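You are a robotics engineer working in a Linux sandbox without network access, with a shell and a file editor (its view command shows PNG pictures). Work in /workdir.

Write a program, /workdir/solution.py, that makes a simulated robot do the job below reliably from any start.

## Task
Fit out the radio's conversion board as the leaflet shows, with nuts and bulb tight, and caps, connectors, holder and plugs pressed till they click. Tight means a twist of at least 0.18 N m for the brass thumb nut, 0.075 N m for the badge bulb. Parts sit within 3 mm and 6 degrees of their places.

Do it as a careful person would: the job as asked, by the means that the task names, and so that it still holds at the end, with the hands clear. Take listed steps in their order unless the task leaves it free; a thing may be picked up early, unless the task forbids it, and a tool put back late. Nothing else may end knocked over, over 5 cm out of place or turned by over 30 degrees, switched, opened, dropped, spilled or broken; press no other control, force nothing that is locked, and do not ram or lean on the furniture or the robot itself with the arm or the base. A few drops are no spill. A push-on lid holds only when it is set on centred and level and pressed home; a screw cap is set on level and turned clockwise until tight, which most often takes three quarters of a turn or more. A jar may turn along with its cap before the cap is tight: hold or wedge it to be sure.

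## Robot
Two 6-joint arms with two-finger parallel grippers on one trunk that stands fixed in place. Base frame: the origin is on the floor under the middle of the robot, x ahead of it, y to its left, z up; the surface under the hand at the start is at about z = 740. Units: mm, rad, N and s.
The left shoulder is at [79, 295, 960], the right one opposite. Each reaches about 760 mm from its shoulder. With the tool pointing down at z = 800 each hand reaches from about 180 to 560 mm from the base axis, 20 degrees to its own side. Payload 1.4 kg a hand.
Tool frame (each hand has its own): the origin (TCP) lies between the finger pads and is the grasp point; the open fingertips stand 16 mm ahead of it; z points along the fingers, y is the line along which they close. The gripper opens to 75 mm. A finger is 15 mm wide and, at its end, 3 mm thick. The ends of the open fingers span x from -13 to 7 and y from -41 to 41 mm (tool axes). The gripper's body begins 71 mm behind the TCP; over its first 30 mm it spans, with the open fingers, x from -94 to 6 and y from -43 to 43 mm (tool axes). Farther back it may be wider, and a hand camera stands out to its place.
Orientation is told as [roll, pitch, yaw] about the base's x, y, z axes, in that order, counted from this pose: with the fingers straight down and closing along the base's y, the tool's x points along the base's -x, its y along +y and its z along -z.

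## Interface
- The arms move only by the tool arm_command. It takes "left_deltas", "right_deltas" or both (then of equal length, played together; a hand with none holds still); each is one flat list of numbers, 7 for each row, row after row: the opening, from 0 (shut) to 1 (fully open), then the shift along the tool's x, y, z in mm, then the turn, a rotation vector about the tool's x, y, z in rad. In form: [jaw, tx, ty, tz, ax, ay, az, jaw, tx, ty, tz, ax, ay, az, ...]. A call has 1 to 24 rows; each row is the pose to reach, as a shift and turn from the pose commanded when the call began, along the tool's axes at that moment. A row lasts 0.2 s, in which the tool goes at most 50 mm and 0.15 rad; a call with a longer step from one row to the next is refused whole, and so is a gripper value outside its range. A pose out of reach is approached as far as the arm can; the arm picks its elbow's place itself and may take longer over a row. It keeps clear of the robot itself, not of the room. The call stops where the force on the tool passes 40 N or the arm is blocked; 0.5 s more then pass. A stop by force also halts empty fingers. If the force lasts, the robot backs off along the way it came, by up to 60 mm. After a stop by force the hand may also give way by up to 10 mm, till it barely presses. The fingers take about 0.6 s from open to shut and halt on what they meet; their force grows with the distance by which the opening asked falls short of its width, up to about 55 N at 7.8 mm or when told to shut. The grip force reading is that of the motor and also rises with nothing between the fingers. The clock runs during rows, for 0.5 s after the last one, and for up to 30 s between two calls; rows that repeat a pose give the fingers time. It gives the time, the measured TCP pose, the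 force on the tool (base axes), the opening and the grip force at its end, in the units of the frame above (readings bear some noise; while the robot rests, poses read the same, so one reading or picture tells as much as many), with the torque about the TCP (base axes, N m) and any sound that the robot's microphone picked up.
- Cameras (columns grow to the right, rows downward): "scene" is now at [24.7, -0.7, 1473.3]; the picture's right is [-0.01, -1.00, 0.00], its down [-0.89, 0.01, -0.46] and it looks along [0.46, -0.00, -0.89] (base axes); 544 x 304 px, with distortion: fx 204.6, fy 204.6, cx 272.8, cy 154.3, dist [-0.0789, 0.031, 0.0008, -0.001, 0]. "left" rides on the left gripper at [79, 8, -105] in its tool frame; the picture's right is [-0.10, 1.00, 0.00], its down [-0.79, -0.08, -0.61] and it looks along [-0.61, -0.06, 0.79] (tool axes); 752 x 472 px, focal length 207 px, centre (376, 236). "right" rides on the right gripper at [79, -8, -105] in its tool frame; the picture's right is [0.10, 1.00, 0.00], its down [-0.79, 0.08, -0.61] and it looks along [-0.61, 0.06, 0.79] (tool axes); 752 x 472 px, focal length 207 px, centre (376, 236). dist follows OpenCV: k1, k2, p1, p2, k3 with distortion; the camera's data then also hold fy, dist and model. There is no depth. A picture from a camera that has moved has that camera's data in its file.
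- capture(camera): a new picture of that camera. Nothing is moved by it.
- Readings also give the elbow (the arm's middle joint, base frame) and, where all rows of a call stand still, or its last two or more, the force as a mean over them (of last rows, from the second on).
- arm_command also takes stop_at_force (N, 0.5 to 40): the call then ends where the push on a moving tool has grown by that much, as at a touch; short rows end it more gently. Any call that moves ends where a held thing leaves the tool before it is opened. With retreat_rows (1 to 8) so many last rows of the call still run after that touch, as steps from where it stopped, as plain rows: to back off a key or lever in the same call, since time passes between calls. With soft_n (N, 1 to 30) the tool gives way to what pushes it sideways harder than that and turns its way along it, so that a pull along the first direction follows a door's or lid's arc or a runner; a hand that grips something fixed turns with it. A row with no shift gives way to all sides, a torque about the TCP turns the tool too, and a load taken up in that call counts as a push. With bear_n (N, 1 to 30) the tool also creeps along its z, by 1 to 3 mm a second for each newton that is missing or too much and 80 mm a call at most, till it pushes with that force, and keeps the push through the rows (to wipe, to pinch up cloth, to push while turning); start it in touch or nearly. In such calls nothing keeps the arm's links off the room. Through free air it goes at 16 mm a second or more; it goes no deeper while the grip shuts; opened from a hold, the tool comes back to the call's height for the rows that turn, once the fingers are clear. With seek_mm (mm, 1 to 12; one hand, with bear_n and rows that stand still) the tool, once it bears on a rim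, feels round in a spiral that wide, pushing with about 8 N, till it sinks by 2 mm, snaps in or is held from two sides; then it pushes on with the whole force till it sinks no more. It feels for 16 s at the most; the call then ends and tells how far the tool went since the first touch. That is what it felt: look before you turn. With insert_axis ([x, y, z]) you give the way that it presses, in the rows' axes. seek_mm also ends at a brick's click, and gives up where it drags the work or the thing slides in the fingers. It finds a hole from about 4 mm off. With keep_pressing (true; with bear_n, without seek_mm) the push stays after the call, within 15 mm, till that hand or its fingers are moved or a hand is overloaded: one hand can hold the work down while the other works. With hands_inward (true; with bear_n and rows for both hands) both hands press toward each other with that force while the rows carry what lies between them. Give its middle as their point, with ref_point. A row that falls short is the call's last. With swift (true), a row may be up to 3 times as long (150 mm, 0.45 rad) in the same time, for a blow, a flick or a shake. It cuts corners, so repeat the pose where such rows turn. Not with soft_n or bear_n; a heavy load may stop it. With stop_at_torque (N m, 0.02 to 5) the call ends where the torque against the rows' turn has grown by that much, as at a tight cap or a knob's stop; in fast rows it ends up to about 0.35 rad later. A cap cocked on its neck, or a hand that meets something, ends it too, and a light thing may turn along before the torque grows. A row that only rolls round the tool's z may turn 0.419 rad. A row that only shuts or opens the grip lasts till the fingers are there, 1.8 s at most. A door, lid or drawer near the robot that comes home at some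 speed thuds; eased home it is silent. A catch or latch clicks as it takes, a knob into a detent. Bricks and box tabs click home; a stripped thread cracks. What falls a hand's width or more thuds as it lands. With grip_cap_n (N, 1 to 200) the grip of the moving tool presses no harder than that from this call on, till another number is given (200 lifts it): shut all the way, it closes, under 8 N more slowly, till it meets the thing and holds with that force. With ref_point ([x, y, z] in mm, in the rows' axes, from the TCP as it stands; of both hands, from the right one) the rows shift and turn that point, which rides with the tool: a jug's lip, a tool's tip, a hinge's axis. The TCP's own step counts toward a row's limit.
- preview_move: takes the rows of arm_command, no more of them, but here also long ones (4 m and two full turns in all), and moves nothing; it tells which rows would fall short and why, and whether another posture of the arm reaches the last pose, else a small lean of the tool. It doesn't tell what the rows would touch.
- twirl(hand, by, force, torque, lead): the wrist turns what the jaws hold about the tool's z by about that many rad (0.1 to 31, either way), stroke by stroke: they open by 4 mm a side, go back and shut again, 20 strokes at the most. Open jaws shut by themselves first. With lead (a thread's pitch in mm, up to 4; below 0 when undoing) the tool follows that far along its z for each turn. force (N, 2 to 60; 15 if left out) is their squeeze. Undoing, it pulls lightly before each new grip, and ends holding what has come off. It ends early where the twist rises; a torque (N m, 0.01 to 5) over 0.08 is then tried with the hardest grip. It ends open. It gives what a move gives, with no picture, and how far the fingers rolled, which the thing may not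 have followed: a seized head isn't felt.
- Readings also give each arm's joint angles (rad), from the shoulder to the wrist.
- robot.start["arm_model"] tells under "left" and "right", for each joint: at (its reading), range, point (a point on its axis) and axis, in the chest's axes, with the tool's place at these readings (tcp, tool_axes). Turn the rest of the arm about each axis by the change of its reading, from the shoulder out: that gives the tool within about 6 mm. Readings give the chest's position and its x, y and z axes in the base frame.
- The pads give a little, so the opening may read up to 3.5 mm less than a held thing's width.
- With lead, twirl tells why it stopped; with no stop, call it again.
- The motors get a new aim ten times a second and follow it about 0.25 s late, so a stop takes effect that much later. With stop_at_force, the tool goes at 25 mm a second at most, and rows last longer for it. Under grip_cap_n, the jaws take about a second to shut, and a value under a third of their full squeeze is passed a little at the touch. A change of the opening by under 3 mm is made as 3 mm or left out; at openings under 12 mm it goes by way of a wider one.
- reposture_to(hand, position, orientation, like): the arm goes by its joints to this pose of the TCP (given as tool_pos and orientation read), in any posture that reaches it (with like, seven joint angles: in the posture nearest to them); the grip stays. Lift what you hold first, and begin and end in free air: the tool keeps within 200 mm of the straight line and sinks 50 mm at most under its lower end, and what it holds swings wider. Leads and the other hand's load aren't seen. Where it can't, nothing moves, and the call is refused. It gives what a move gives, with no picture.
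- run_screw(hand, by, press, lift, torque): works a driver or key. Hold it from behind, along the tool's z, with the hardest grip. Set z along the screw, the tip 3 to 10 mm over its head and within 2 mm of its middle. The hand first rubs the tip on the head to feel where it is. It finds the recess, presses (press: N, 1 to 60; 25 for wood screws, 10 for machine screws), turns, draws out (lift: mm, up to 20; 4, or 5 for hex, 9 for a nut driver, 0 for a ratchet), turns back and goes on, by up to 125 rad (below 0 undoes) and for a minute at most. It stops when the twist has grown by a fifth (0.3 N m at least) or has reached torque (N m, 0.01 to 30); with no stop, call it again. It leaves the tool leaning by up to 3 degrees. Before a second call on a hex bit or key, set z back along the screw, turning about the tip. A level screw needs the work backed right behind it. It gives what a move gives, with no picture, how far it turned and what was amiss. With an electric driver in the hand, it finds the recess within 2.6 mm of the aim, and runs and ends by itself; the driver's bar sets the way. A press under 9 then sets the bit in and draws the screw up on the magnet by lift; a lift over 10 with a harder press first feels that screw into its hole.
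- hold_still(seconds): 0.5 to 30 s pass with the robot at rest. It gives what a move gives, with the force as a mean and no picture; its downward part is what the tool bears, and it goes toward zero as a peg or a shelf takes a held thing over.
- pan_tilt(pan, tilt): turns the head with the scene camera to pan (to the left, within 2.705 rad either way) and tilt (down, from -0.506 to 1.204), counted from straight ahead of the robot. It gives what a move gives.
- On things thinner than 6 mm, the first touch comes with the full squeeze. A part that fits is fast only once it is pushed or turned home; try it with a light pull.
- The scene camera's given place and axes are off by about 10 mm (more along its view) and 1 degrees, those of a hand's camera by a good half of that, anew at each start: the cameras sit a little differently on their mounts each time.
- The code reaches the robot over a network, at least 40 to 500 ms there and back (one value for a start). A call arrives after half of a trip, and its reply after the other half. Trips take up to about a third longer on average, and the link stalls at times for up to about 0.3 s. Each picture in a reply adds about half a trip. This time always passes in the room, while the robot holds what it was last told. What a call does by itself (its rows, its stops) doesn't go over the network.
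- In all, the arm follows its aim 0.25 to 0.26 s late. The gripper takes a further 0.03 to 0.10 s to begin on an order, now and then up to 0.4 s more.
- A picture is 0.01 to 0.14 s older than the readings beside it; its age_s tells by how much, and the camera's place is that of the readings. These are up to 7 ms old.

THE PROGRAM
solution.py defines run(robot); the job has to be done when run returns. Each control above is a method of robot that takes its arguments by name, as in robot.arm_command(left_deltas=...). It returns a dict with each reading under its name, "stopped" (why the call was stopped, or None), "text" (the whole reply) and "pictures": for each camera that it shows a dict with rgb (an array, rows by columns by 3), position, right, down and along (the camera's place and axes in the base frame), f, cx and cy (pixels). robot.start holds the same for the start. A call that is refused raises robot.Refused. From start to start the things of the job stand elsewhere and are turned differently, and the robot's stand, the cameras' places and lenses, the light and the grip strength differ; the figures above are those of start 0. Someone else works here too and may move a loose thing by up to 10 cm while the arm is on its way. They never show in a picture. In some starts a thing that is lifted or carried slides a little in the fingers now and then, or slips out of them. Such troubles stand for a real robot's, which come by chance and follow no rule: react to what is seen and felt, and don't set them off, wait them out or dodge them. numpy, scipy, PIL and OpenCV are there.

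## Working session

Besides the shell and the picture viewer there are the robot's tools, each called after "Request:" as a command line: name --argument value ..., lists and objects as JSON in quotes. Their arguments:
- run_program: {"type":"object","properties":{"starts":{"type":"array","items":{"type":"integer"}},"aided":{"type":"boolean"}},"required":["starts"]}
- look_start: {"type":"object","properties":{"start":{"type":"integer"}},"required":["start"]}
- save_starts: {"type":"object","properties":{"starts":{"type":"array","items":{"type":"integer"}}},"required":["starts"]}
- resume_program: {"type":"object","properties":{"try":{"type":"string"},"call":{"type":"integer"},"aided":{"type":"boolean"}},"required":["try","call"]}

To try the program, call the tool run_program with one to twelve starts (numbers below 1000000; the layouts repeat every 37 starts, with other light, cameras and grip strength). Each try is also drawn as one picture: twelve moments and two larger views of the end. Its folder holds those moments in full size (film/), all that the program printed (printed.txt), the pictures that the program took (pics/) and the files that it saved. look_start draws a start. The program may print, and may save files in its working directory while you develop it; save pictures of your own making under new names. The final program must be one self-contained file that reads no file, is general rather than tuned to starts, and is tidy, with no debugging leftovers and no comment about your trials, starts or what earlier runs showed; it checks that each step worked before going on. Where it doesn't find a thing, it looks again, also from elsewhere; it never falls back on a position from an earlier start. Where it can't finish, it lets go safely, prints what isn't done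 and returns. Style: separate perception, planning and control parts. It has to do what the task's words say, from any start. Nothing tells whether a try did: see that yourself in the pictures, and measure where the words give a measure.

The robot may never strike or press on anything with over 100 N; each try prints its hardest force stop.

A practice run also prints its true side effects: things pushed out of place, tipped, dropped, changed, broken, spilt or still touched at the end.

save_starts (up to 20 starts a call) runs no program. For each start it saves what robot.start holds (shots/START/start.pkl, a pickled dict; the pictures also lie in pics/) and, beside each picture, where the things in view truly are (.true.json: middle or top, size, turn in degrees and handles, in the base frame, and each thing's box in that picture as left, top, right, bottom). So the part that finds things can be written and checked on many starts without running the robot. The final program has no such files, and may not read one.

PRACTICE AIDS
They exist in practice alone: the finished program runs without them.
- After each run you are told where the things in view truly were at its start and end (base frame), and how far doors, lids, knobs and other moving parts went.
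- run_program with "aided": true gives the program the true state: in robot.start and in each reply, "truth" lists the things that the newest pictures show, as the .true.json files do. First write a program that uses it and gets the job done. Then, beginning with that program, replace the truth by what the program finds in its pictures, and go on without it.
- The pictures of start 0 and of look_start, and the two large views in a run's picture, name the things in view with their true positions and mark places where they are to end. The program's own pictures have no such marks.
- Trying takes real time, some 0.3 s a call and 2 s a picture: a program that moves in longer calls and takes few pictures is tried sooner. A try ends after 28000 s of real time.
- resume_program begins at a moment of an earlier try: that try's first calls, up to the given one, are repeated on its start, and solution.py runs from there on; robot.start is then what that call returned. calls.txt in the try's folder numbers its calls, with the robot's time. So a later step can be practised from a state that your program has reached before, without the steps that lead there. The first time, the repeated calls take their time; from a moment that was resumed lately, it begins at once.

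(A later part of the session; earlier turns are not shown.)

```bash
cd /workdir && cat src/e_scene.py src/g_control.py
```

```text
class Scene:
    """Everything that is known about the bench, kept up to date from the hand cameras."""
    CELL = 5.0
    CELLS = np.stack(np.meshgrid(np.arange(130, 850, CELL), np.arange(-720, 720, CELL), indexing="ij"), -1)
    AT_REST = np.array([20, 20, 0.2, 0.6 * DEG, 0.6 * DEG, 20 * DEG])

    def __init__(self, start):
        self.belief = Belief()
        self.arms = {name: Arm(self.belief, name, start) for name in ("left", "right")}
        self.board, self.leaflet = Thing(self.belief, BOARD), Thing(self.belief, LEAFLET)
        self.parts, self.board_missed = [], False
        self.mat = np.zeros(self.CELLS.shape[:2], bool)

    @property
    def things(self):
        return [t for t in (self.board, self.leaflet, *self.parts) if t.known]

    def last_seen(self, kind):
        """The pose in which the only thing of its kind was last seen; at worst the board's."""
        return max([self.board] + [t for t in self.parts if t.kind is kind],
                   key=lambda t: (t.kind is kind, t.known)).pose

    @property
    def cord_root(self):
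        """Where the cord leaves the power supply, and the direction in which it does."""
        supply = self.last_seen(SUPPLY)
        return apply(supply, CORD_ROOT), -supply[:3, 0]

    def loose(self, kind):
        return [t for t in self.parts if t.kind is kind and t.loose]

    def tally(self, kind):
        return sum(t.kind is kind for t in self.things)

    def missing(self):
        return [kind for kind in LOOSE_KINDS if self.tally(kind) < kind.count]

    def surplus(self):
        """Loose things of a kind of which too many are known, the least well seen first."""
        for thing in sorted(self.parts, key=lambda t: -t.grain):
            if thing.loose and self.tally(thing.kind) > thing.kind.count:
                yield thing

    def spare(self, kind):
        """A thing of that kind that stands for nothing yet."""
        thing = next((t for t in self.parts if t.kind is kind and not t.known), None)
        if thing is None:
            thing = Thing(self.belief, kind)
            self.parts.append(thing)
        return thing

    def overview(self, picture):
        """Places board and leaflet roughly from the head camera; tells whether both were seen."""
        view = View(picture, camera_pose(picture))
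        (board_score, board), (leaflet_score, leaflet) = find_board(view), find_leaflet(view)
        self.board_missed = not (board_score > 0.5 and leaflet_score > 0.35)
        if not self.board_missed:
            self.board.put(self._as_before(board), [15, 15, 0.05, 1e-4, 1e-4, 2.5 * DEG])
            self.leaflet.put(leaflet, [7, 12, 0.05, 1e-4, 1e-4, 2 * DEG], self.board)
            self.leaflet.hand_to(None)
        return not self.board_missed

    def _as_before(self, M):
        """Of the two ways round of the board's outline, the one in which the board was known."""
        turned = self.board.known and M[:3, 0] @ self.board.pose[:3, 0] < 0
        return M @ pose(rot("z", np.pi * turned))

    def view_from(self, arm, picture):
        view = View(picture, arm.pose @ arm.mount)
        view.arm = arm
        return view

    def bodies_around(self, view, but=()):
        """The grippers and all things in the picture, bar some."""
        bodies = [b for arm in self.arms.values() if arm not in but
                  for b in gripper_bodies(arm.pose, arm.gap)]
        return bodies + [t.body for t in self.things if t not in but and self.in_view(view, t)]

    @staticmethod
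    def in_view(view, thing):
        middle = thing.middle
        return view.shows(view.project(middle), -thing.kind.radius / view.pixel_size(middle))

    def footprint(self, kind, M, margin):
        """The cells of the mat under a thing at M and within a margin round it."""
        local = apply(inv(M), np.dstack([self.CELLS, np.full(self.mat.shape, apply(M, kind.middle)[2])]))
        return np.maximum(kind.low - local, local - kind.high).max(-1) < margin

    def on_board(self, points):
        return (abs(apply(inv(self.board.pose), points)) < BOARD.high)[..., :2].all(-1)

    def floor_under(self, point):
        return TABLE + BOARD_TOP * self.on_board(point)

    # ---- following what is known

    def measure(self, view, thing, slack=np.zeros(6), axes=np.eye(3), reach=16):
        """Fits a thing that may have moved by `slack` to the picture. Gives the fit and a
        function that adopts it, or None where too little of the thing shows."""
        if not self.in_view(view, thing):
            return None, None
        middle, noise, both = thing.middle, picture_noise(view, thing), np.kron(np.eye(2), axes)
        A = adjoint(pose(p=-middle)) @ (thing.jacobian() - view.arm.jacobian(camera=True))
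        spread = self.belief.spread(A) + noise + both @ np.diag(np.square(slack)) @ both.T
        family = [thing] + [t for t in self.things if t.rides_on(thing)]
        others = self.bodies_around(view, family + [view.arm] * (thing.kind is OPEN_FINGERS))
        doubt = search_reach(view, middle, thing.kind.radius, spread)
        move = rough_move(view, thing.pose, spread) if thing is self.board and doubt > 1.5 * reach else np.zeros(6)
        reach = min(doubt, reach)
        fit = fit_model(view, [t.body for t in family], others, middle, spread, reach, move, 0.8)
        if fit and fit.share < 0.72 and reach < 10 and thing.kind in (BOARD, AMP) and not thing.held:
            wide = fit_model(view, [t.body for t in family], others, middle, 9 * spread, 10, move, 0.8)
            fit = wide if wide and wide.share > fit.share + 0.03 else fit

        def adopt():
            thing.loosen(slack, axes)
            self.belief.update(A, fit.H, fit.g, noise)
            view.camera = view.arm.pose @ view.arm.mount
            return True

        return (fit, adopt) if fit and fit.count >= min(0.5 * thing.kind.radius + 6, 100) else (None, None)

    def track(self, view, thing, slack=0.0, share=0.5, surprise=50, level=True, **search):
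        """True if the thing is about where it was believed, False if not, None if unseen."""
        slacks = np.repeat([slack, min(slack / thing.kind.radius, 15 * DEG)], 3)
        fit, adopt = self.measure(view, thing, slacks * ((1, 1, 0, 0, 0, 1) if level else 1), **search)
        return fit and bool(fit.share > share and fit.surprise < surprise) and adopt()

    def track_propped(self, view, thing):
        """Follows a part that may rest on something, tilted."""
        return self.track(view, thing, 2 + thing.kind.radius / 20, 0.62, 10, level=False)

    def track_board(self, view):
        """Follows the board, and searches the whole picture where it is not found."""
        found = self.track(view, self.board, 0.15, 0.45, 20)
        if found is not None:
            found = bool(found or self.track(view, self.board, 2.5, 0.48) or self.track(view, self.board, 40, 0.6)
                         or self.track(view, self.board, 0.15, 0.3, 6))
            self.board_missed = not found
        return found

    def track_around(self, view, but):
        """Gets the camera's bearings from the board and the other things near by."""
        self.track_board(view)
        for thing in self.parts:
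            if thing.loose and thing is not but and view.pixel_size(thing.middle) < 0.06 * thing.kind.radius + 0.4:
                self.track(view, thing, 0.3, 0.6, 16)

    def track_held(self, view, thing):
        """Follows a part in the fingers, which may be as it was, have slid down or have turned too."""
        closing = view.arm.pose[:3, 1]
        level = unit(np.cross(closing, UP))
        axes, best, adopt, points = np.c_[level, closing, np.cross(level, closing)], 0.45, None, 0
        noise = 1 / thing.kind.radius   # of a share, as small parts have few edge points
        for aside, down, turn, handicap in ((0, 0, 0, 0), (0.6, 5, 0.7, 0.04 + noise), (1.5, 6, 6, 0.08 + 2.4 * noise)):
            fit, then = self.measure(view, thing, [aside, 0, down, 0, turn * DEG, 0], axes)
            if fit and fit.count > 0.7 * points:
                merit = fit.share - handicap - 0.1 * np.log(max(fit.surprise / 6, 1))
                points = max(points, fit.count)
                if merit > best:
                    best, adopt = merit, then
            if best > 0.68:
                break
        return adopt and adopt()

    def track_fingers(self, view):
        """The wide open fingers tell how the camera sits on its gripper."""
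        fingers = self.spare(OPEN_FINGERS)
        fingers.put(view.arm.pose, np.full(6, 1e-4), view.arm)
        found = self.track(view, fingers, share=0.55)
        fingers.known = False
        return found

    # ---- finding what is not

    def survey(self, view, grain=1.9):
        """Follows, forgets and finds the loose things that show in pixels finer than `grain`."""
        self.track_board(view)
        self.track(view, self.leaflet, share=0.4)
        doubted = []
        for thing in sorted(self.parts, key=lambda t: -t.kind.radius):
            if thing.loose and view.pixel_size(thing.middle) < grain:
                tracked, pixel = self.track(view, thing, 0.5), view.pixel_size(thing.middle)
                colours = self._colours_at(view, thing)
                if colours is not None and (not tracked or pixel < 0.8 * thing.grain):
                    doubted.append((thing, tracked or colours > 0.4 and pixel > 0.9 * thing.grain))
        for thing, _ in doubted:
            thing.known = False
        strange = unlike_mat(view.log)
        found = self._search(view, strange, grain)
        for thing, plausible in doubted:
            twin = next((f for f in found if overlap(f[:2], (thing.kind, thing.pose))), None)
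            if twin is None:
                thing.known = bool(plausible)
            elif twin[0] is thing.kind and (view.pixel_size(thing.middle) < 1.1 * thing.grain or not plausible):
                self._settle(view, thing, twin[1])
                found = [f for f in found if f is not twin]
            elif plausible and view.pixel_size(thing.middle) > thing.grain:
                thing.known = True
                found = [f for f in found if f is not twin]
        for kind, M in found:
            self._settle(view, self.spare(kind), M)
        self._chart_mat(view, strange)

    def _settle(self, view, thing, M):
        thing.put(M, self.AT_REST)
        thing.grain, thing.inspected = view.pixel_size(thing.middle), False
        thing.known = bool(self.track(view, thing, reach=5) or self.track_propped(view, thing))

    def shows_at(self, view, thing):
        """Whether both edges and colours tell that the thing is where it is supposed to be."""
        return (self._colours_at(view, thing) or 0) > 0.6 and self.track(view, thing, share=0.55)

    def cord_by(self, view, thing):
        """Whether the cord lies on a part, or where the fingers would catch it with the part."""
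        areas = [block((0, 0), size, 0, thing.kind.high[2], CORD) for size in thing.kind.cord_free]
        zone = silhouette(view, [(areas, thing.pose)], 0)
        zone &= ~silhouette(view, [t.body for t in self.things if t.kind in (AMP, LEAFLET)], 4)
        return (mismatch(view.log[zone], CORD) < 0.4).sum() * view.pixel_size(thing.middle) ** 2 > 25

    def _colours_at(self, view, thing):
        """The share of the thing's place that shows its colours; None unless in plain sight."""
        own = silhouette(view, [thing.body], 0)
        sight = norm(thing.middle - view.eye)
        nearer = [b for b in self.bodies_around(view, [thing, self.board, self.leaflet])
                  if norm(b[1][:3, 3] - view.eye) < sight + 20]
        seen = own & ~silhouette(view, nearer, 2)
        if seen.sum() < max(0.75 * own.sum(), 25) or not view.shows(view.project(thing.middle), 15):
            return None
        return np.mean(np.min([mismatch(view.log[seen], c) for c in thing.kind.palette], axis=0) < 0.8)

    def _search(self, view, strange, grain):
        """Kinds and poses that explain the patches of colour which no known thing covers."""
        found, wanted = [], self.missing()
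        at_large = [k for k in LOOSE_KINDS if self.loose(k) or k in wanted]
        known = [(t.kind, t.pose) for t in self.parts if t.loose]
        bodies = self.bodies_around(view)
        slab = silhouette(view, [(BOARD.solids[:1], self.board.pose)], 2)
        fittings = [(BOARD.solids[1:], M) if solids is BOARD.solids else (solids, M) for solids, M in bodies]
        hidden = silhouette(view, fittings, 2) | blind_spot(view)
        strange = np.where(slab, np.minimum(strange, mismatch(view.log, MDF)), strange)
        for palette in dict.fromkeys(kind.palette for kind in at_large):
            unlike = np.min([mismatch(view.log, colour) for colour in palette], axis=0)
            for tolerance in (0.9, 0.25):
                for blob in blobs((unlike < tolerance) & (unlike < strange) & ~hidden):
                    spot = view.on_level(blob.mean(0), TABLE + 10)
                    floor = self.floor_under(view.on_level(blob.mean(0), TABLE + BOARD_TOP + 6))
                    kinds = [k for k in at_large if k.palette == palette and (floor == TABLE or k in wanted)]
                    plain = view.pixel_size(spot) < grain and self._on_bench(spot) and view.shows(blob, 2).all()
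                    match = plain and recognise(view, kinds, blob, hidden, floor, bodies)
                    if match and not any(overlap(match, other) for other in found + known):
                        found.append(match)
                        bodies.append((match[0].solids, match[1]))
                        hidden = hidden | silhouette(view, bodies[-1:], 2)
        return found

    def _on_bench(self, spot):
        x, y = spot[:2] - self.board.pose[:2, 3]
        return -290 < x < 250 and -545 < y < 480 and stretch_to(spot) < 745

    def _chart_mat(self, view, strange):
        points = np.dstack([self.CELLS, np.full(self.mat.shape, TABLE)])
        uv = view.project(points)
        seen = view.shows(uv) & (norm(points - view.eye, axis=-1) < 2 * (view.eye[2] - TABLE))
        u, v = uv[seen].astype(int).T
        bare = cv2.dilate(strange, np.ones((3, 3), "u1"))[v, u] < 0.95
        hidden = silhouette(view, self.bodies_around(view), 4) | blind_spot(view)
        self.mat[seen] = np.where(hidden[v, u], self.mat[seen], bare)


def recognise(view, kinds, blob, hidden, floor, others):
    """Tries the ways in which the kinds could make this blob; gives the best kind and pose."""
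    tried, matches = [], []

    def attempt(kind, M, share):
        if any(k is kind and angle_between(kind, M, N) < 35 * DEG for k, N in tried):
            return
        tried.append((kind, M))
        middle, slack = apply(M, kind.middle), 2.5 + 0.06 * kind.radius
        spread = np.diag(np.square([slack, slack, 1, 1 * DEG, 1 * DEG, 12 * DEG]))
        fit = fit_model(view, [(kind.solids, M)], others, middle, spread,
                        min(search_reach(view, middle, kind.radius, spread), 12))
        if fit and fit.count >= 14 and fit.share > share:
            matches.append((kind, twist(fit.move, middle) @ M, fit.share))

    def best():
        points = np.vstack([apply(M, kind.corners) for kind, M, _ in matches])
        return min(matches, key=lambda m: np.log(shading_error(view, (m[0].solids, m[1]), others, points)) - 0.8 * m[2])

    guesses = [(score, kind, M) for kind in kinds for score, M in guess_poses(view, kind, blob, hidden, floor)]
    guesses.sort(key=lambda guess: -guess[0])
    for score, kind, M in guesses:
        if score > max(0.45, guesses[0][0] - 0.17) and len(tried) < 8:
            attempt(kind, M, 0.48)
    if not matches:
        return None
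    kind, M, _ = favourite = best()
    tried, matches = [(kind, M)], [favourite]
    outline = np.vstack([solid.corners for solid in kind.solids if solid.sharp])
    pivot = apply(M, (outline.min(0) + outline.max(0)) / 2)
    for turn in (np.pi, np.pi / 2, -np.pi / 2)[:3 if kind.radius < 16 else 1]:
        attempt(kind, twist(np.r_[0, 0, 0, turn * UP], pivot) @ M, 0.36)
    M = best()[1]
    rest = settled(kind, M, floor)
    seen, middle = apply(M, kind.middle), apply(rest, kind.middle)
    return kind, shifted(rest, view.on_level(view.project(seen), middle[2]) - middle)


def overlap(a, b):
    """Whether two things, each a kind and a pose, lie in the same place."""
    def inside(kind, M, other, N):
        point = apply(inv(N) @ M, kind.middle)
        return ((point > other.low - 3) & (point < other.high + 3)).all()
    return inside(*a, *b) or inside(*b, *a)


def angle_between(kind, M, N):
    """The least turn that makes a thing at M look as it would at N."""
    R = M[:3, :3].T @ N[:3, :3]
    if not kind.turns:
        return np.arccos(np.clip(R[2, 2], -1, 1))
    same = rot("z", np.arange(kind.turns) * 2 * np.pi / kind.turns)
    return Rotation.from_matrix(R @ same).magnitude().min()


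def settled(kind, M, floor=TABLE):
    """The resting pose next to M."""
    up = M[2, :3]
    rest = max((*kind.rests, UPRIGHT, UPSIDE_DOWN), key=lambda R: R[2, 2] * up[2] + norm(R[2, :2]) * norm(up[:2]))
    if not kind.turns and abs(rest[2, 2]) < 0.7:
        R = rot("z", np.arctan2(M[1, 2], M[0, 2])) @ rest
    else:
        k = abs(up).argmax()
        R = Rotation.align_vectors(UP, M[:3, k] * np.sign(up[k]))[0].as_matrix() @ M[:3, :3]
    return kind.resting(R, apply(M, kind.middle)[:2], floor)


# ======================================================================================
# Control: one hand
# ======================================================================================

class Hand:
    """Drives one arm so that its true tool, not its command, goes where it is sent."""
    STIFFNESS = np.array([370, 370, 370, 16, 16, 16]) * 1e3     # of the joints, N mm / rad
    ROW_SHIFT, ROW_TURN, ROWS = 42.0, 0.125, 22

    def __init__(self, robot, scene, arm):
        self.robot, self.scene, self.arm = robot, scene, arm
        self.aim, self.jaw, self.parked = self.told, 1.0, False
        self.held, self.leg = None, None
        self.force, self.moment, self.clicks = np.zeros(3), np.zeros(3), 0

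    @property
    def told(self):
        return chain(self.arm.side, self.arm.q)[0]

    @property
    def balls(self):
        own = gripper_balls(max(self.arm.gap, self.jaw * FULL_GAP))
        if self.held is None:
            return own
        points = apply(self.held.local, self.held.kind.hull)
        return np.vstack([own, np.c_[points, np.zeros(len(points))]])

    @property
    def parking(self):
        return pose(tool_axes(0.7 * self.arm.side, 0.12), (285, 480 * self.arm.side, 1000))

    @property
    def bears(self):
        """Whether the tool rests on something."""
        return self.force[2] > 7

    def grips(self, width):
        return self.jaw == 0 and max(width - 4.5, 4) < self.arm.gap < width + 1.5

    def _listen(self, reply):
        for sounds in re.findall("heard:(.*)", reply["text"]):
            self.clicks += len(re.findall("snap|click", sounds)) - sounds.count("pop")
        return reply

    def look(self):
        name = self.arm.name
        return self.scene.view_from(self.arm, self._listen(self.robot.capture(camera=name))["pictures"][name])

    def _send(self, aims, **options):
        """One call, a row for each aim. Tells whether a torque that was waited for ended it."""
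        arm, rows = self.arm, []
        for aim in aims:
            rows += [self.jaw, *untwist(inv(self.aim) @ aim)]
        try:
            reply = self._listen(self.robot.arm_command(**{arm.name + "_deltas": list(map(float, rows))}, **options))
        except self.robot.Refused as refusal:
            raise Trouble(f"move refused: {refusal}")
        self.force = np.array(reply.get(arm.name + "_mean force", reply[arm.name + "_force"]))
        self.moment = np.array(reply[arm.name + "_moment"])
        arm.moved_to(arm.told_pose(reply), self.force)
        arm.gap, self.parked = reply[arm.name + "_finger_gap"], False
        behind = "short by" in reply["text"] and norm((self.told - aims[-1])[:3, 3]) > 35 and not self.bears
        self.aim = self.told if reply["stopped"] or behind else aims[-1]
        if behind:
            raise Trouble("the arm falls short")
        if reply["stopped"] and "torque grew" not in reply["stopped"]:
            raise Trouble(f"move stopped: {reply['stopped']}")
        return bool(reply["stopped"])

    def follow(self, readings, pace=1.0, trust=0.6, **options):
        """Runs through joint readings, easing in and out. The share `trust` of what the
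        tool then falls short is made up for in all later moves."""
        readings = np.array([solve_joints(self.arm.side, self.aim)[0], *readings])
        tools = np.array([chain(self.arm.side, q)[0] for q in readings])
        steps = np.array([untwist(D) for D in inv(tools[:-1]) @ tools[1:]])
        rows = np.maximum(norm(steps[:, :3], axis=1) / self.ROW_SHIFT, norm(steps[:, 3:], axis=1) / self.ROW_TURN)
        along = np.r_[0, np.cumsum(np.maximum(rows, abs(np.diff(readings, axis=0)).max(1) / 0.2) + 1e-6)] / pace
        speeds = np.ones(int(along[-1] + 2.3) if along[-1] > 0.3 else 1)
        speeds[[0, -1]] = 0.5, 0.2
        at = np.cumsum(speeds) / speeds.sum() * along[-1]
        route = np.array([np.interp(at, along, joint) for joint in readings.T]).T
        for part in np.array_split(route, (len(route) - 1) // self.ROWS + 1):
            if self._send([chain(self.arm.side, q)[0] for q in part], **options):
                return True
        self.aim = self.aim @ twist(trust * (not self.bears) * untwist(inv(self.aim) @ self.told))
        return False

    def _pushing(self, q, push, point=(0, 0, 0)):
        """The aim with which the soft joints, held at q, push down at a point of the tool frame."""
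        tool, points, axes = chain(self.arm.side, q)
        return q + push * (np.cross(apply(tool, point) - points, -UP) * axes).sum(1) / self.STIFFNESS

    def trace(self, tools, pace, trust=0.0, push=0.0, **options):
        return self.follow([self._pushing(self.arm.joints_for(M), push) for M in tools], pace, trust, **options)

    def glide(self, target, pace=0.5, trust=0.6):
        """Takes the tool straight to the target."""
        self.trace(line(self.arm.pose, target), pace, trust)

    def rise(self, height, pace=0.4):
        """Lifts the tool, as straight as the arm's reach allows."""
        self.glide(self.arm.within_reach(shifted(self.arm.pose, height * UP)), pace)

    def withdraw(self, way):
        """Draws the open fingers back from a part, and up."""
        M = self.arm.pose
        self.glide(self.arm.within_reach(shifted(M, 16 * UP - way * M[:3, 2])), 0.4)

    def settle(self, target, point=(0, 0, 0), tolerance=1.1):
        """Comes down on the target, and hops till a point of the tool frame is within the
        tolerance. Always arriving from above keeps the joints' friction the same.
        Where it rests on something, it aims a little higher."""
        for _ in range(4):
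            if self.bears:
                target = shifted(target, 1.5 * UP)
            elif norm((apply(target, point) - apply(self.arm.pose, point)) * (1, 1, 0.7)) < tolerance:
                break
            self.trace([shifted(target, 5 * UP), target], 0.12, 0.6)

    def press(self, point, way, limit=28.0):
        """Pushes down at a point of the tool frame, harder and harder, till a click is heard
        or the tool has gone that way; then it eases off. True after a click."""
        q, clicks, floor = solve_joints(self.arm.side, self.aim)[0], self.clicks, self.arm.pose[2, 3] - way
        for push in np.arange(6, 2.2 * limit, 5):
            self._send([chain(self.arm.side, self._pushing(q, f, point))[0] for f in (push - 2.5, push, push, push)])
            if self.clicks > clicks or self.force[2] > limit or self.arm.pose[2, 3] < floor:
                break
        self.trace([self.arm.pose], 0.4)
        return self.clicks > clicks

    def open(self, gap):
        self.jaw = min(gap / FULL_GAP, 1.0)
        self._send([self.aim], grip_cap_n=200)

    def close(self, force):
        self.jaw = 0.0
        self._send([self.aim] * 2, grip_cap_n=force)
```

```bash
cd /workdir && cat src/a_geometry.py && sed -n 1,120p src/c_belief.py
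```

```text
"""Fits out the radio's conversion board in the order of its leaflet.

Geometry and models   poses, the arms' kinematics, shapes of the gripper and the parts
Perception            one Kalman filter over arms and things, fed by model edges in pictures
Planning              grasps, regrasps on the mat, viewpoints and free paths
Control               moving, gripping, setting in, pressing and screwing
Job                   the leaflet's steps, each checked before the next

Units are mm, rad and N. A pose is a 4 x 4 matrix, a twist is (shift, rotation vector).
"""
import re
from contextlib import suppress
from dataclasses import dataclass
from functools import cache, reduce
from itertools import count

import cv2
import numpy as np
from numpy.linalg import inv, norm
from scipy import ndimage
from scipy.spatial import ConvexHull
from scipy.spatial.transform import Rotation

# ======================================================================================
# Geometry
# ======================================================================================

TABLE = 740.0
DEG = np.pi / 180
UP = np.array([0.0, 0.0, 1.0])
FINGERS_DOWN = np.diag([-1.0, 1.0, -1.0])


def rot(axis, angle):
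    """Rotation matrices about "x", "y" or "z"; angle may be an array."""
    k = "xyz".index(axis)
    i, j = (k + 1) % 3, (k + 2) % 3
    R = np.zeros(np.shape(angle) + (3, 3))
    R[..., k, k] = 1
    R[..., i, i] = R[..., j, j] = np.cos(angle)
    R[..., j, i] = np.sin(angle)
    R[..., i, j] = -R[..., j, i]
    return R


def pose(R=np.eye(3), p=(0, 0, 0)):
    M = np.zeros(np.broadcast_shapes(np.shape(R)[:-2], np.shape(p)[:-1]) + (4, 4))
    M[..., :3, :3], M[..., :3, 3], M[..., 3, 3] = R, p, 1
    return M


def shifted(M, by):
    return pose(M[..., :3, :3], M[..., :3, 3] + by)


def apply(M, points):
    """Points of the frame M, in the frame that M is given in."""
    points = np.asarray(points, float)
    origin = M[..., :3, 3] if points.ndim == 1 else M[..., None, :3, 3]
    return points @ np.swapaxes(M[..., :3, :3], -1, -2) + origin


def twist(x, centre=np.zeros(3)):
    R = Rotation.from_rotvec(x[3:]).as_matrix()
    return pose(R, x[:3] + centre - R @ centre)


def untwist(M, centre=np.zeros(3)):
    return np.r_[apply(M, centre) - centre, Rotation.from_matrix(M[:3, :3]).as_rotvec()]


def adjoint(M):
    """Takes small twists of the frame M to the frame that M is given in."""
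    R = M[:3, :3]
    return np.block([[R, np.cross(M[:3, 3], R.T).T], [np.zeros((3, 3)), R]])


def tool_axes(yaw, tilt):
    """Fingers closing level; a positive tilt points them outward along the yaw."""
    return rot("z", yaw) @ rot("y", -np.asarray(tilt, float)) @ FINGERS_DOWN


def unit(v):
    return v / (norm(v, axis=-1, keepdims=True) + 1e-12)


# Nominal kinematics; side is 1 for the left arm and -1 for its mirror image.
JOINT_LOW = np.array([-2.583, -1.535, 0.035, -1.535, 0.035, -2.059])
JOINT_HIGH = np.array([3.019, 2.059, 3.054, 1.535, 3.106, 2.059])
UPPER_ARM, FOREARM, WRIST_LINK = 264.0, np.array([245.0, 0.0, 60.0]), 74.0
WRIST_TO_TCP = np.array([44.0, 0.0, 166.3])


def shoulder(side):
    return np.array([60.0, 300.0 * side, 960.0])


def stretch_to(point):
    """How far a point lies from the nearer shoulder, seen from above."""
    return min(norm((point - shoulder(side))[:2]) for side in (1, -1))


def chain(side, q):
    """Tool pose, and a point on and the direction of each joint's axis."""
    R1 = rot("z", -side * q[0])
    R2 = R1 @ rot("y", q[1])
    R3 = R2 @ rot("y", q[2] - np.pi / 2)
    R4 = R3 @ rot("y", q[3] - np.pi / 2)
    R5 = R4 @ rot("x", side * (q[4] - np.pi / 2))
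    R6 = R5 @ rot("z", side * q[5]) @ FINGERS_DOWN
    points = np.cumsum([shoulder(side), 20 * R1[:, 0], UPPER_ARM * R2[:, 2], R3 @ FOREARM,
                        -WRIST_LINK * R4[:, 2], np.zeros(3)], axis=0)
    axes = np.array([-side * UP, *[R1[:, 1]] * 3, side * R4[:, 0], side * R5[:, 2]])
    return pose(R6, points[5] + R6 @ WRIST_TO_TCP), points, axes


def solve_joints(side, M):
    """Joint angles for tool poses, and the elbow's bend (negative out of reach)."""
    R = M[..., :3, :3]
    x, y, z = np.moveaxis(M[..., :3, 3] - R @ WRIST_TO_TCP - shoulder(side), -1, 0)
    bearing = np.arctan2(y, x)
    Q = rot("z", -bearing) @ R @ FINGERS_DOWN
    pitch = np.arctan2(Q[..., 0, 2], Q[..., 2, 2])
    out, up = np.hypot(x, y) - 20 + WRIST_LINK * np.sin(pitch), z + WRIST_LINK * np.cos(pitch)
    fore = norm(FOREARM)
    cosine = (out ** 2 + up ** 2 - UPPER_ARM ** 2 - fore ** 2) / (2 * UPPER_ARM * fore)
    bend = np.arccos(np.clip(cosine, -1, 1))
    lift = np.arctan2(out, up) - np.arctan2(fore * np.sin(bend), UPPER_ARM + fore * np.cos(bend))
    elbow = bend + np.arctan2(FOREARM[2], FOREARM[0])
    q = np.stack([-side * bearing, lift, elbow, pitch + np.pi - lift - elbow,
                  np.pi / 2 + side * np.arcsin(np.clip(-Q[..., 1, 2], -1, 1)),
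                  side * np.arctan2(Q[..., 1, 0], Q[..., 1, 1])], -1)
    return q, np.where(cosine > 1, 1 - cosine, bend)


# ======================================================================================
# Perception: what is believed
# ======================================================================================

class Belief:
    """The joint uncertainty of arms and things. Each member keeps its own best guess."""

    def __init__(self):
        self.cov, self.members = np.zeros((0, 0)), []

    def admit(self, member, spread):
        n = len(self.cov)
        self.cov = np.pad(self.cov, (0, len(spread)))
        self.cov[n:, n:] = np.diag(np.square(spread))
        self.members.append(member)
        return slice(n, len(self.cov))

    def spread(self, A):
        return A @ self.cov @ A.T

    def update(self, A, H, g, noise):
        """Takes in normal equations H z = g on z = A x + noise, x being the errors."""
        gain = self.cov @ A.T @ inv(np.eye(len(A)) + H @ (self.spread(A) + noise))
        correction = gain @ g
        self.cov = self.cov - gain @ H @ A @ self.cov
        self.cov = (self.cov + self.cov.T) / 2
        for member in self.members:
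            member.nudge(correction[member.slot])

    def replace(self, slot, A, noise):
        """The errors in a slot become A x + noise."""
        rows = A @ self.cov
        own = rows @ A.T + noise
        self.cov[slot], self.cov[:, slot] = rows, rows.T
        self.cov[slot, slot] = own

    def selector(self, slot):
        return np.eye(len(self.cov))[slot]


class Arm:
    """Where a tool and its camera truly are, given what the motors read."""
    OFFSET, BASE, MOUNT, PLAY, LOCAL, JITTER = (slice(0, 6), slice(6, 12), slice(12, 18),
                                                slice(18, 20), slice(20, 26), slice(26, 29))
    BACKLASH = 0.12 * DEG       # of the first joint, to either side
    FLEX = 0.2                  # mm / N by which a loaded tool gives way, unseen by the motors
    PASSING = np.r_[np.array([0.17, 0.09, 0.08, 0.12, 0.12, 0.12]) * DEG, 0.35, 0.35, 0.3]
    SPREAD = np.r_[np.array([1.1, 0.8, 0.8, 2.5, 2.0, 3.0]) * DEG, 5, 5, 3, 0.3 * DEG, 0.4 * DEG,
                   0.3 * DEG, [4] * 3, [0.4 * DEG] * 3, [0.08 * DEG] * 2, PASSING]

    def __init__(self, belief, name, start):
        self.belief, self.name, self.side = belief, name, 1 if name == "left" else -1
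        self.slot = belief.admit(self, self.SPREAD)
        self.errors = np.zeros(len(self.SPREAD))
        self.errors[[1, 9, 10, 18, 19]] = np.array([0.7, 0.22 * self.side, -0.6, 0.06, 0.06]) * DEG  # sag
        self.told_mount = inv(self.told_pose(start)) @ camera_pose(start["pictures"][name])
        self.q = solve_joints(self.side, self.told_pose(start))[0]
        self.gap, self.slack = start[name + "_finger_gap"], 0.0

    def told_pose(self, reply):
        R = Rotation.from_euler("xyz", reply[self.name + "_orientation"]).as_matrix()
        return pose(R @ FINGERS_DOWN, reply[self.name + "_tool_pos"])

    def moved_to(self, told, force):
        """Takes the readings after a move; the errors that belong to one posture fade."""
        q = solve_joints(self.side, told)[0]
        keep = np.r_[[0.985 * np.exp(-norm((q - self.q) * (2, 2, 2, 1, 1, 1)) / 1.4)] * 6, 0, 0, 0]
        flex = np.r_[np.zeros(8), self.FLEX * max(force[2] - 4, 0)]
        passing = slice(self.slot.start + self.LOCAL.start, self.slot.stop)
        self.belief.replace(passing, keep[:, None] * self.belief.selector(passing),
                            np.diag((1 - keep ** 2) * self.PASSING ** 2 + (0.6 * flex) ** 2))
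        self.errors[self.LOCAL.start:] = keep * self.errors[self.LOCAL.start:] + flex
        self.slack = np.clip(self.slack - (q[0] - self.q[0]), -self.BACKLASH, self.BACKLASH)
        self.q = q

    def nudge(self, by):
        self.errors += by

    @property
    def base(self):
        return twist(self.errors[self.BASE], shoulder(self.side))

    def _hang(self, q):
        """The side to which the gripper's weight takes up the play of the wrist's joints."""
        tool, points, axes = chain(self.side, q + self.errors[self.OFFSET])
        return np.tanh((np.cross(apply(tool, (-39, 0, -96)) - points[3:5], -UP) * axes[3:5]).sum(1) / 6)

    def _true_joints(self, q):
        slack = np.clip(self.slack - (q[0] - self.q[0]), -self.BACKLASH, self.BACKLASH)
        play = np.r_[slack, 0, 0, self._hang(q) * self.errors[self.PLAY], 0]
        return q + self.errors[self.OFFSET] + self.errors[self.LOCAL] + play

    def pose_at(self, q):
        return shifted(self.base @ chain(self.side, self._true_joints(q))[0], self.errors[self.JITTER])

    @property
    def pose(self):
        return self.pose_at(self.q)

    @property
    def mount(self):
        return self.told_mount @ twist(self.errors[self.MOUNT])

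    def reach(self, M):
        """Readings that put the tool at the poses M, and the room left to the joints' ends."""
        q, bend = solve_joints(self.side, inv(self.base) @ M)
        q = q - self.errors[self.OFFSET]
        room = np.minimum(q - JOINT_LOW, JOINT_HIGH - q).min(-1)
        return q, np.minimum(room, (bend - self.errors[2] - 0.25) / 3)

    def within_reach(self, M):
        """M, or the pose next to it on the same level that the arm can take."""
        inward = unit((shoulder(self.side) - M[:3, 3]) * (1, 1, 0))
        poses = shifted(M, np.outer((0, 10, 20, 35, 50, 70, -15, -30, -60), inward))
        return poses[np.minimum(self.reach(poses)[1], 0.01).argmax()]

    def joints_for(self, M):
        q = self.reach(M)[0]
        return q - (self._true_joints(q) - q - self.errors[self.OFFSET])
```

```bash
cd /workdir && cat dev/harness.py; cat dev/su.sh dev/lg.sh; cat dev/c17.py; cat dev/pk.py
```

```text
"""dev wrapper: logging, checkpoints"""
import sys,os,time,pickle,inspect
sys.path.insert(0,'/workdir/dev')
import prog,pk
from prog import *
np.set_printoptions(precision=2,suppress=True,linewidth=200)
LOG=open('log.txt','w',buffering=1)
def log(*a): print(*a,file=LOG)
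class Rob:
    IS_ROBOT=1
    def __init__(s,robot,n=0): s.r=robot; s.n=n; s.start=robot.start; s.Refused=robot.Refused; s.last=robot.start; s.recs=[]
    def __getattr__(s,name):
        def f(**kw):
            who=[fr.function for fr in inspect.stack(0)[1:11] if fr.function not in('_send','w','run','f','follow','trace','attempt','_listen','act')]
            try: r=getattr(s.r,name)(**kw)
            except s.Refused as e: s.n+=1; log(s.n,name,'REFUSED',e); raise
            s.n+=1; s.last=r; h='left' if 'left_deltas' in kw or kw.get('hand')=='left' else 'right'
            if name in('arm_command','twirl'):
                extra=[l for l in r['text'].split('\n') if not l.startswith(('left_','right_','chest','head','clock','left joints','right joints'))]
                log(s.n,f"{r['clock']:.0f}s",h[0],'<'.join(who[:3]),len(kw.get(h+'_deltas',[]))//7,np.array(r[h+'_tool_pos']),'F',np.array(r.get(h+'_mean force',r[h+'_force'])),'M',np.array(r[h+'_moment']),'gap',r[h+'_finger_gap'],r[h+'_grip_force'],*extra)
            else: log(s.n,name,kw,'<'.join(who[1:4]))
            if 'truth' in r: s.truth=r['truth']
            return r
        return f
def wrap(cls,name,after):
    g=getattr(cls,name)
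    def w(*a,**k):
        r=g(*a,**k); after(r,*a,**k); return r
    setattr(cls,name,w)
D=np.array([1,1,1,1/DEG,1/DEG,1/DEG])
_ms=Scene.measure
def measure(sc,v,t,*a,**k):
    f,ad=_ms(sc,v,t,*a,**k); fs=[fr.function for fr in inspect.stack(0)[1:4]]
    if not f or 'survey' in fs[:2] or '_settle' in fs or fs[1]=='track_around': return f,ad
    log('      fit',t.kind.name,f.count,f'{f.share:.2f} {f.surprise:.0f}',(f.move*D).round(1))
    def adopt():
        if fs[0]=='track_held' and a and a[0][2]: log('      SLID'); STAT.append('~')
        return ad()
    return f,adopt
Scene.measure=measure
def _look(v,h):
    v.n=h.robot.n; h.robot.view=v
    os.makedirs('st',exist_ok=True)
    pickle.dump(dict(cam=v.camera,arm=h.arm.name,tool=h.arm.pose,gap=h.arm.gap,things=[(t.kind.name,t.pose,isinstance(t.parent,Arm)) for t in h.scene.things],f=v.f,c=v.centre),open(f'st/{v.n}.pkl','wb'))
    cv2.imwrite(f'st/{v.n}.jpg',(np.exp(v.log)-20).clip(0,255).astype('u1')[...,::-1],[cv2.IMWRITE_JPEG_QUALITY,97,cv2.IMWRITE_JPEG_SAMPLING_FACTOR,cv2.IMWRITE_JPEG_SAMPLING_FACTOR_444])
wrap(Hand,'look',_look)
def desc(T): return f'yaw {np.arctan2(-T[0,1],T[1,1])/DEG:.0f} tilt {tilt_of(T)/DEG:.0f}'
def _leg(l,j,f,t,*a,**k):
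    if l.width is None: STAT.append('H'); return log('  LEG',t.kind.name,t.middle.round(),l.arm.name,desc(l.start@l.grasp),'askew',l.gap,'lean %.2f'%(l.start@l.grasp)[2,1],'axis',l.grasp[:3,1].round(2))
    log('  LEG',t.kind.name,t.middle.round(),l.arm.name,desc(l.start@l.grasp),'->',desc(l.end@l.grasp),'final lean %.2f'%l.lean[2,1] if l.lean is not None else l.end[:3,3].round(),'width',l.width)
wrap(Job,'plan',_leg)
wrap(Planner,'lead_in',lambda r,*a: r and (log('   LEAD IN'),STAT.append('^')))
def ck(job,rob): pk.save(job,f'ck{rob.n}.pkl'); log('CHECKPOINT',rob.n)
def resume(robot,path):
    rob=Rob(robot,int(path.split('ck')[-1].split('.')[0])); return pk.load('/workdir/runs/'+path,rob),rob


CUR=[None]
def where(place,th): return untwist(inv(aligned(th.kind,place.pose,th.pose))@th.pose)*D
def _wh(r,h,*a,**k):
    p=CUR[0]
    if p is not None and h.held is not None and h.held.kind is p.kind and norm(h.held.pose[:3,3]-p.pose[:3,3])<45: log('      at',where(p,h.held).round(1))
wrap(Hand,'_send',_wh)
wrap(Fitter,'_sight',lambda r,f,h,p: log('      seen',where(p,h.held).round(1),'slid',(untwist(h.held.local@h.leg.grasp,h.held.local[:3,3])*D)[[0,2,4]].round(1),'sd',np.sqrt(np.linalg.eigvalsh(h.held.doubt(p.host,h.held.pose[:3,3])[:2,:2])).round(1),tru(f.robot,f.scene,h.held)))
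KEY={'spacer':'spacer','amplifier':'amplifier','cap':'cap','terminal block':'terminal','power supply':'supply','clamp bar':'bar','thumb nut':'nut','plug':'plug','lever connector':'lever','lamp holder':'holder','bulb':'bulb'}
def tru(rob,sc,th):
    T=getattr(rob,'__dict__').get('truth')
    if not T: return ''
    T=T if isinstance(T,list) else T.get('things',[])
    for b in T:
        if b['name']=='conversion board': rob.tb=b
    b=rob.__dict__.get('tb'); c=[t for t in T if KEY[th.kind.name] in t['name']]
    if not b or not c: return 'truth -'
    B=pose(rot('z',b['yaw']*DEG),(*b['centre'][:2],740)); mine=inv(sc.board.pose)@th.pose; W=B@mine; m=apply(W,th.kind.middle)
    t=min(c,key=lambda t:norm(t['centre']-m)); dy=(t['yaw']-np.arctan2(W[1,0],W[0,0])/DEG+90)%180-90
    return f"TRUE-err {((t['centre']-m)@B[:3,:3]).round(1)} tilt {t['tilt']} ({np.arccos(min(W[2,2],1))/DEG:.0f})"+(f' dyaw {dy:.0f}' if th.kind.turns else '')
wrap(RimSearch,'missed',lambda r,s,at: (log('   MISSED',at,'next',s.aim),STAT.append('m')))
wrap(Job,'confirm',lambda r,j,p: log('   RESTS',where(p,p.part),tru(j.fitter.robot,j.scene,p.part)))
wrap(Planner,'stroke',lambda r,*a: log('  STROKE',r[0].name,len(r[1]),desc(a[2]@r[1][0])))
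wrap(Fitter,'screw',lambda r,f,p,n: (log('   SCREWED',r,round(p.turns,2)),STAT.append(f'{p.turns:.2f}')))
wrap(Fitter,'press_home',lambda r,f,p,*a: (log('   POKED',r),STAT.append(f'poke{r:d}')))
wrap(Fitter,'lay',lambda *a: STAT.append('l'))
wrap(Fitter,'drag',lambda r,f,t,*a: (STAT.append('D'),log('   DRAGGED',t.known,t.middle.round())))
wrap(Fitter,'cord_by',lambda r,f,t: (r and STAT.append('CORD'),log('   CORD',r)))
wrap(Planner,'drag',lambda r,p,t: r and log('  LEG drag',t.middle.round(),r[0].name,(apply(r[1],(0,0,15))-t.middle).round(),'tilt',(np.arccos(-r[1][2,2])/DEG).round(),'room',r[0].reach(r[1])[1]))
wrap(Fitter,'search',lambda *a: STAT.append('s'))
_rv=Fitter.review
def review(f,things):
    def g():
        for t in things:
            if not t.inspected: STAT.append('r'); log('   REVIEW',t.kind.name,t.middle.round())
            yield t
    return _rv(f,g())
Fitter.review=review
STAT=[]; SUM=open('sum.txt','w',buffering=1)
_att=Job.attempt
def attempt(job,action,*args):
    rob=job.fitter.robot; p=args[0] if args and isinstance(args[0],Place) else None; CUR[0]=p; name=action.__name__+(f' {job.places.index(p)} {p.kind.name}' if p else ' '+args[0].name if args else ''); n0=rob.n; STAT.clear()
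    log('STEP',name)
    def act(*a):
        try: return action(*a)
        except Trouble as t: log('   TROUBLE',t); STAT.append(f'[{rob.n}: {str(t)[:70]}]'); raise
    try: return _att(job,act,*args)
    finally:
        if rob.n>n0: print(name,n0,*STAT,file=SUM); ck(job,rob)
Job.attempt=attempt
def start(): return int(os.getcwd().split('start')[-1])
def do(job,which,first=True):
    try:
        if first: job.attempt(job.fitter.find_board); job.attempt(job.fitter.explore); print('missing',[k.name for k in job.scene.missing()],file=SUM)
        if first=='g':
            job.attempt(job.complete)
            for action,*p in job.steps():
                if action==job.gather:
                    with suppress(Trouble): job.attempt(action,*p)
        dep={4:[0,1,2,3],5:[4],6:[4],7:[4],8:[4],9:[4],10:[4],12:[11],13:[12],14:[12],15:[4,11],19:[18]}; bad=set()
        for action,*p in job.steps():
            if not p or action==job.gather: continue
            p=p[0]; i=job.places.index(p)
            if action==job.clear_cord:
                if 11 in which and 11 not in bad and not job.places[12].part:
                    with suppress(Trouble): job.attempt(action,p)
                continue
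            if i in bad or bad&set(dep.get(i,[])): bad.add(i); continue
            if i in which and not (p.done and not p.kind.thread):
                try: job.attempt(action,p)
                except Trouble as t: print('FAILED',i,t); print('FAILED',i,file=SUM); bad.add(i)
    except Trouble as t: print('stopped',t)
    for h in job.fitter.hands.values(): job.fitter.park(h)
    print('cpu',round(time.process_time()),'calls',job.fitter.robot.n,'left',[i for i,p in enumerate(job.places) if not p.done and i in which],file=SUM)
#!/bin/bash
# su.sh RUN : summaries without the uneventful lines
for d in $(ls -d /workdir/runs/$1_* | sort -t t -k3 -n); do echo "== ${d##*_}: $(grep -v -E '^(find_board|explore|missing \[\]|(gather [a-z ]+|fit [0-9]+ [a-z ]+) [0-9]+( (l|H|~|m|poke1)){0,3}$|(tighten|run_down) [0-9]+ [a-z ]+ [0-9]+ [0-9.]+$)' $d/sum.txt | sed -E 's/^fit //; s/move stopped: stopped in row [0-9]+ \([a-z]+ hand\)//g; s/the (power supply|terminal block|lever connector|cap|spacer|amplifier|plug|bulb|lamp holder|thumb nut|clamp bar) //g' | cut -c1-${2:-230} | tr '\n' ';')"; done
#!/bin/bash
# lg.sh RUN from to : compact log between two call numbers
awk -v a=$2 -v b=$3 '/^[0-9]+ /{n=$1} n>=a&&n<=b' $(ls -d /workdir/runs/$1* | awk "{print length,\$0}" | sort -n | head -1 | cut -d" " -f2)/log.txt | grep -v "^[0-9]* capture" | sed -E 's/array\(//; s/ +/ /g; s/<fit\b//; s/<set_in//; s/, +/ /g; s/ M \[[^]]*\]/ /;s/\[ /[/g' | cut -c1-${4:-150}
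from harness import *
class R: start=None; n=0
job=pk.load('/workdir/runs/039_start167/ck536.pkl',R()); sc=job.scene
t=sc.loose(SUPPLY)[0]; l=job.planner.haul(t); l.width=43; print(job.planner.resting_place(t,l)[:3,3], sc.floor_under(t.middle), sc.floor_under(sc.board.middle))
job=pk.load('/workdir/runs/039_start163/ck1044.pkl',R()); sc=job.scene
t=sc.loose(PLUG)[0]; l=job.planner.next_leg(t,job.places[15].pose); print(l.end[:3,3], l.end[:3,2], sc.cord_root)
import pickle,prog
KN={v.name:v for v in vars(prog).values() if isinstance(v,prog.Kind)}
class P(pickle.Pickler):
    def persistent_id(s,o): return o.name if isinstance(o,prog.Kind) else '#robot' if getattr(type(o),'IS_ROBOT',0) else None
def save(o,f):
    with open(f,'wb') as h: P(h).dump(o)
def load(f,robot=None):
    class U(pickle.Unpickler):
        def persistent_load(s,n): return robot if n=='#robot' else KN[n]
    return U(open(f,'rb')).load()
```

```bash
cd /workdir && for s in 25 27 28; do echo "=== $s"; cut -c1-420 runs/040_start$s/sum.txt; done
```

```text
=== 25
find_board 0
explore 4
missing ['amplifier']
complete 31 r r r r r r r
gather thumb nut 51 H l
fit 0 spacer 67 r
fit 1 spacer 89
fit 2 spacer 114
fit 3 spacer 136
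fit 4 amplifier 159 H l H l H l H l H l H l [264: the amplifier cannot be turned the right way] H l H l H l H l H l H l [369: the amplifier cannot be turned the right way] H l H l H l H l H l H l [471: the amplifier cannot be turned the right way] H l H l H l H l H l H l [576: the amplifier cannot be turned the right way] r H l H l H l H l H l H l [688: the amplifier cannot be turned the right way] H l H l H l H l H 
FAILED 4
fit 11 power supply 1005 l [1025: the power supply is not where it was] r s [1047: the power supply is not where it was] r r r r r r r r r r r r [1118: no power supply is to be found] r r r r r r r r r [1184: no power supply is to be found] r r r r r r [1242: no power supply is to be found] s [1261: the power supply is not where it was] s [1271: the power supply is not where it was] r r r r r r r r [1335: no power su
FAILED 11
fit 16 lever connector 1337
fit 17 lever connector 1361
fit 18 lamp holder 1383 l
fit 19 bulb 1427 ~ m
tighten 19 bulb 1454 2.25
cpu 338 calls 1504 left [4, 5, 6, 7, 8, 9, 10, 11, 12, 13, 14, 15]
=== 27
find_board 0
explore 4
missing ['cap']
complete 30 r r s
gather cap 43 H [44: the arm falls short] H [46: no free path] H l [67: the cap is out of reach]
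fit 0 spacer 69
fit 1 spacer 92 [92: no free path] [94: no free path] [96: no free path] [101: the spacer is not where it was] r r [110: no free path] [110: no free path] m m
fit 2 spacer 141 [142: no free path] [142: no free path] [142: no free path] [142: no free path] [142: no free path] [142: no free path] [142: no free path]
fit 3 spacer 167 [168: no free path] [168: no free path] [168: no free path] [168: no free path] [168: no free path] [168: no free path] [168: no free path] [168: no free path]
FAILED 3
fit 11 power supply 168
clear_cord 11 power supply 191 r r r r r s
fit 12 clamp bar 222 r r r s CORD H l
fit 13 thumb nut 283
run_down 13 thumb nut 309 4.50
fit 14 thumb nut 370
tighten 14 thumb nut 394 6.31
tighten 13 thumb nut 482 6.06
tighten 14 thumb nut 514 6.38
fit 16 lever connector 528
fit 17 lever connector 553 l
fit 18 lamp holder 595 ~ l
fit 19 bulb 645 m
tighten 19 bulb 675 2.42
cpu 129 calls 719 left [3, 4, 5, 6, 7, 8, 9, 10, 15]
=== 28
find_board 0
explore 4
missing []
complete 30 r
gather lever connector 32 H l
fit 0 spacer 48
fit 1 spacer 69
fit 2 spacer 91
fit 3 spacer 116
fit 4 amplifier 137
fit 5 cap 159 l
fit 6 cap 209 l
fit 7 cap 253 l
fit 8 cap 298 l
fit 9 terminal block 343 l
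fit 10 terminal block 390 l
fit 11 power supply 431 CORD H l CORD H l CORD H l ^
clear_cord 11 power supply 509 r r r r r r r r [563: no plug is to be found] s
fit 12 clamp bar 581
fit 13 thumb nut 605
run_down 13 thumb nut 628 4.50
fit 14 thumb nut 689 s CORD r r r r [748: no plug is to be found] r r r r [790: no thumb nut is to be found] r [826: no thumb nut is to be found] r [862: no thumb nut is to be found] [894: no thumb nut is to be found] s
tighten 14 thumb nut 935 6.29
tighten 13 thumb nut 1024 6.06
tighten 14 thumb nut 1059 6.33
fit 15 plug 1073 [1075: the plug is not where it was] s H [1108: the plug has slipped] [1170: no plug is to be found] s [1206: the plug is not where it was] s [1224: the plug is not where it was] [1266: no plug is to be found] s [1296: the plug is not where it was] s [1326: the plug is not where it was]
FAILED 15
fit 16 lever connector 1330 [1343: the board is not where it was] l
fit 17 lever connector 1375 [1385: the board is not where it was] l m m m m m m [1484: the lever connector does not go in] l [1520: the board is not where it was] l [1547: the board is not where it was] l
fit 18 lamp holder 1587 l ~ [1642: the lamp holder is not in its place] [1653: the lamp holder is not in its place] [1666: the board is not where it was] [1678: the lamp holder is not in its place] [1691: the board is not where it was] ~ l [1748: no lamp holder is to be found] s [1800: the lamp holder is not where it was] poke0 [1829: the board is not where it was]
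FAILED 18
cpu 336 calls 1839 left [15, 18, 19]
```

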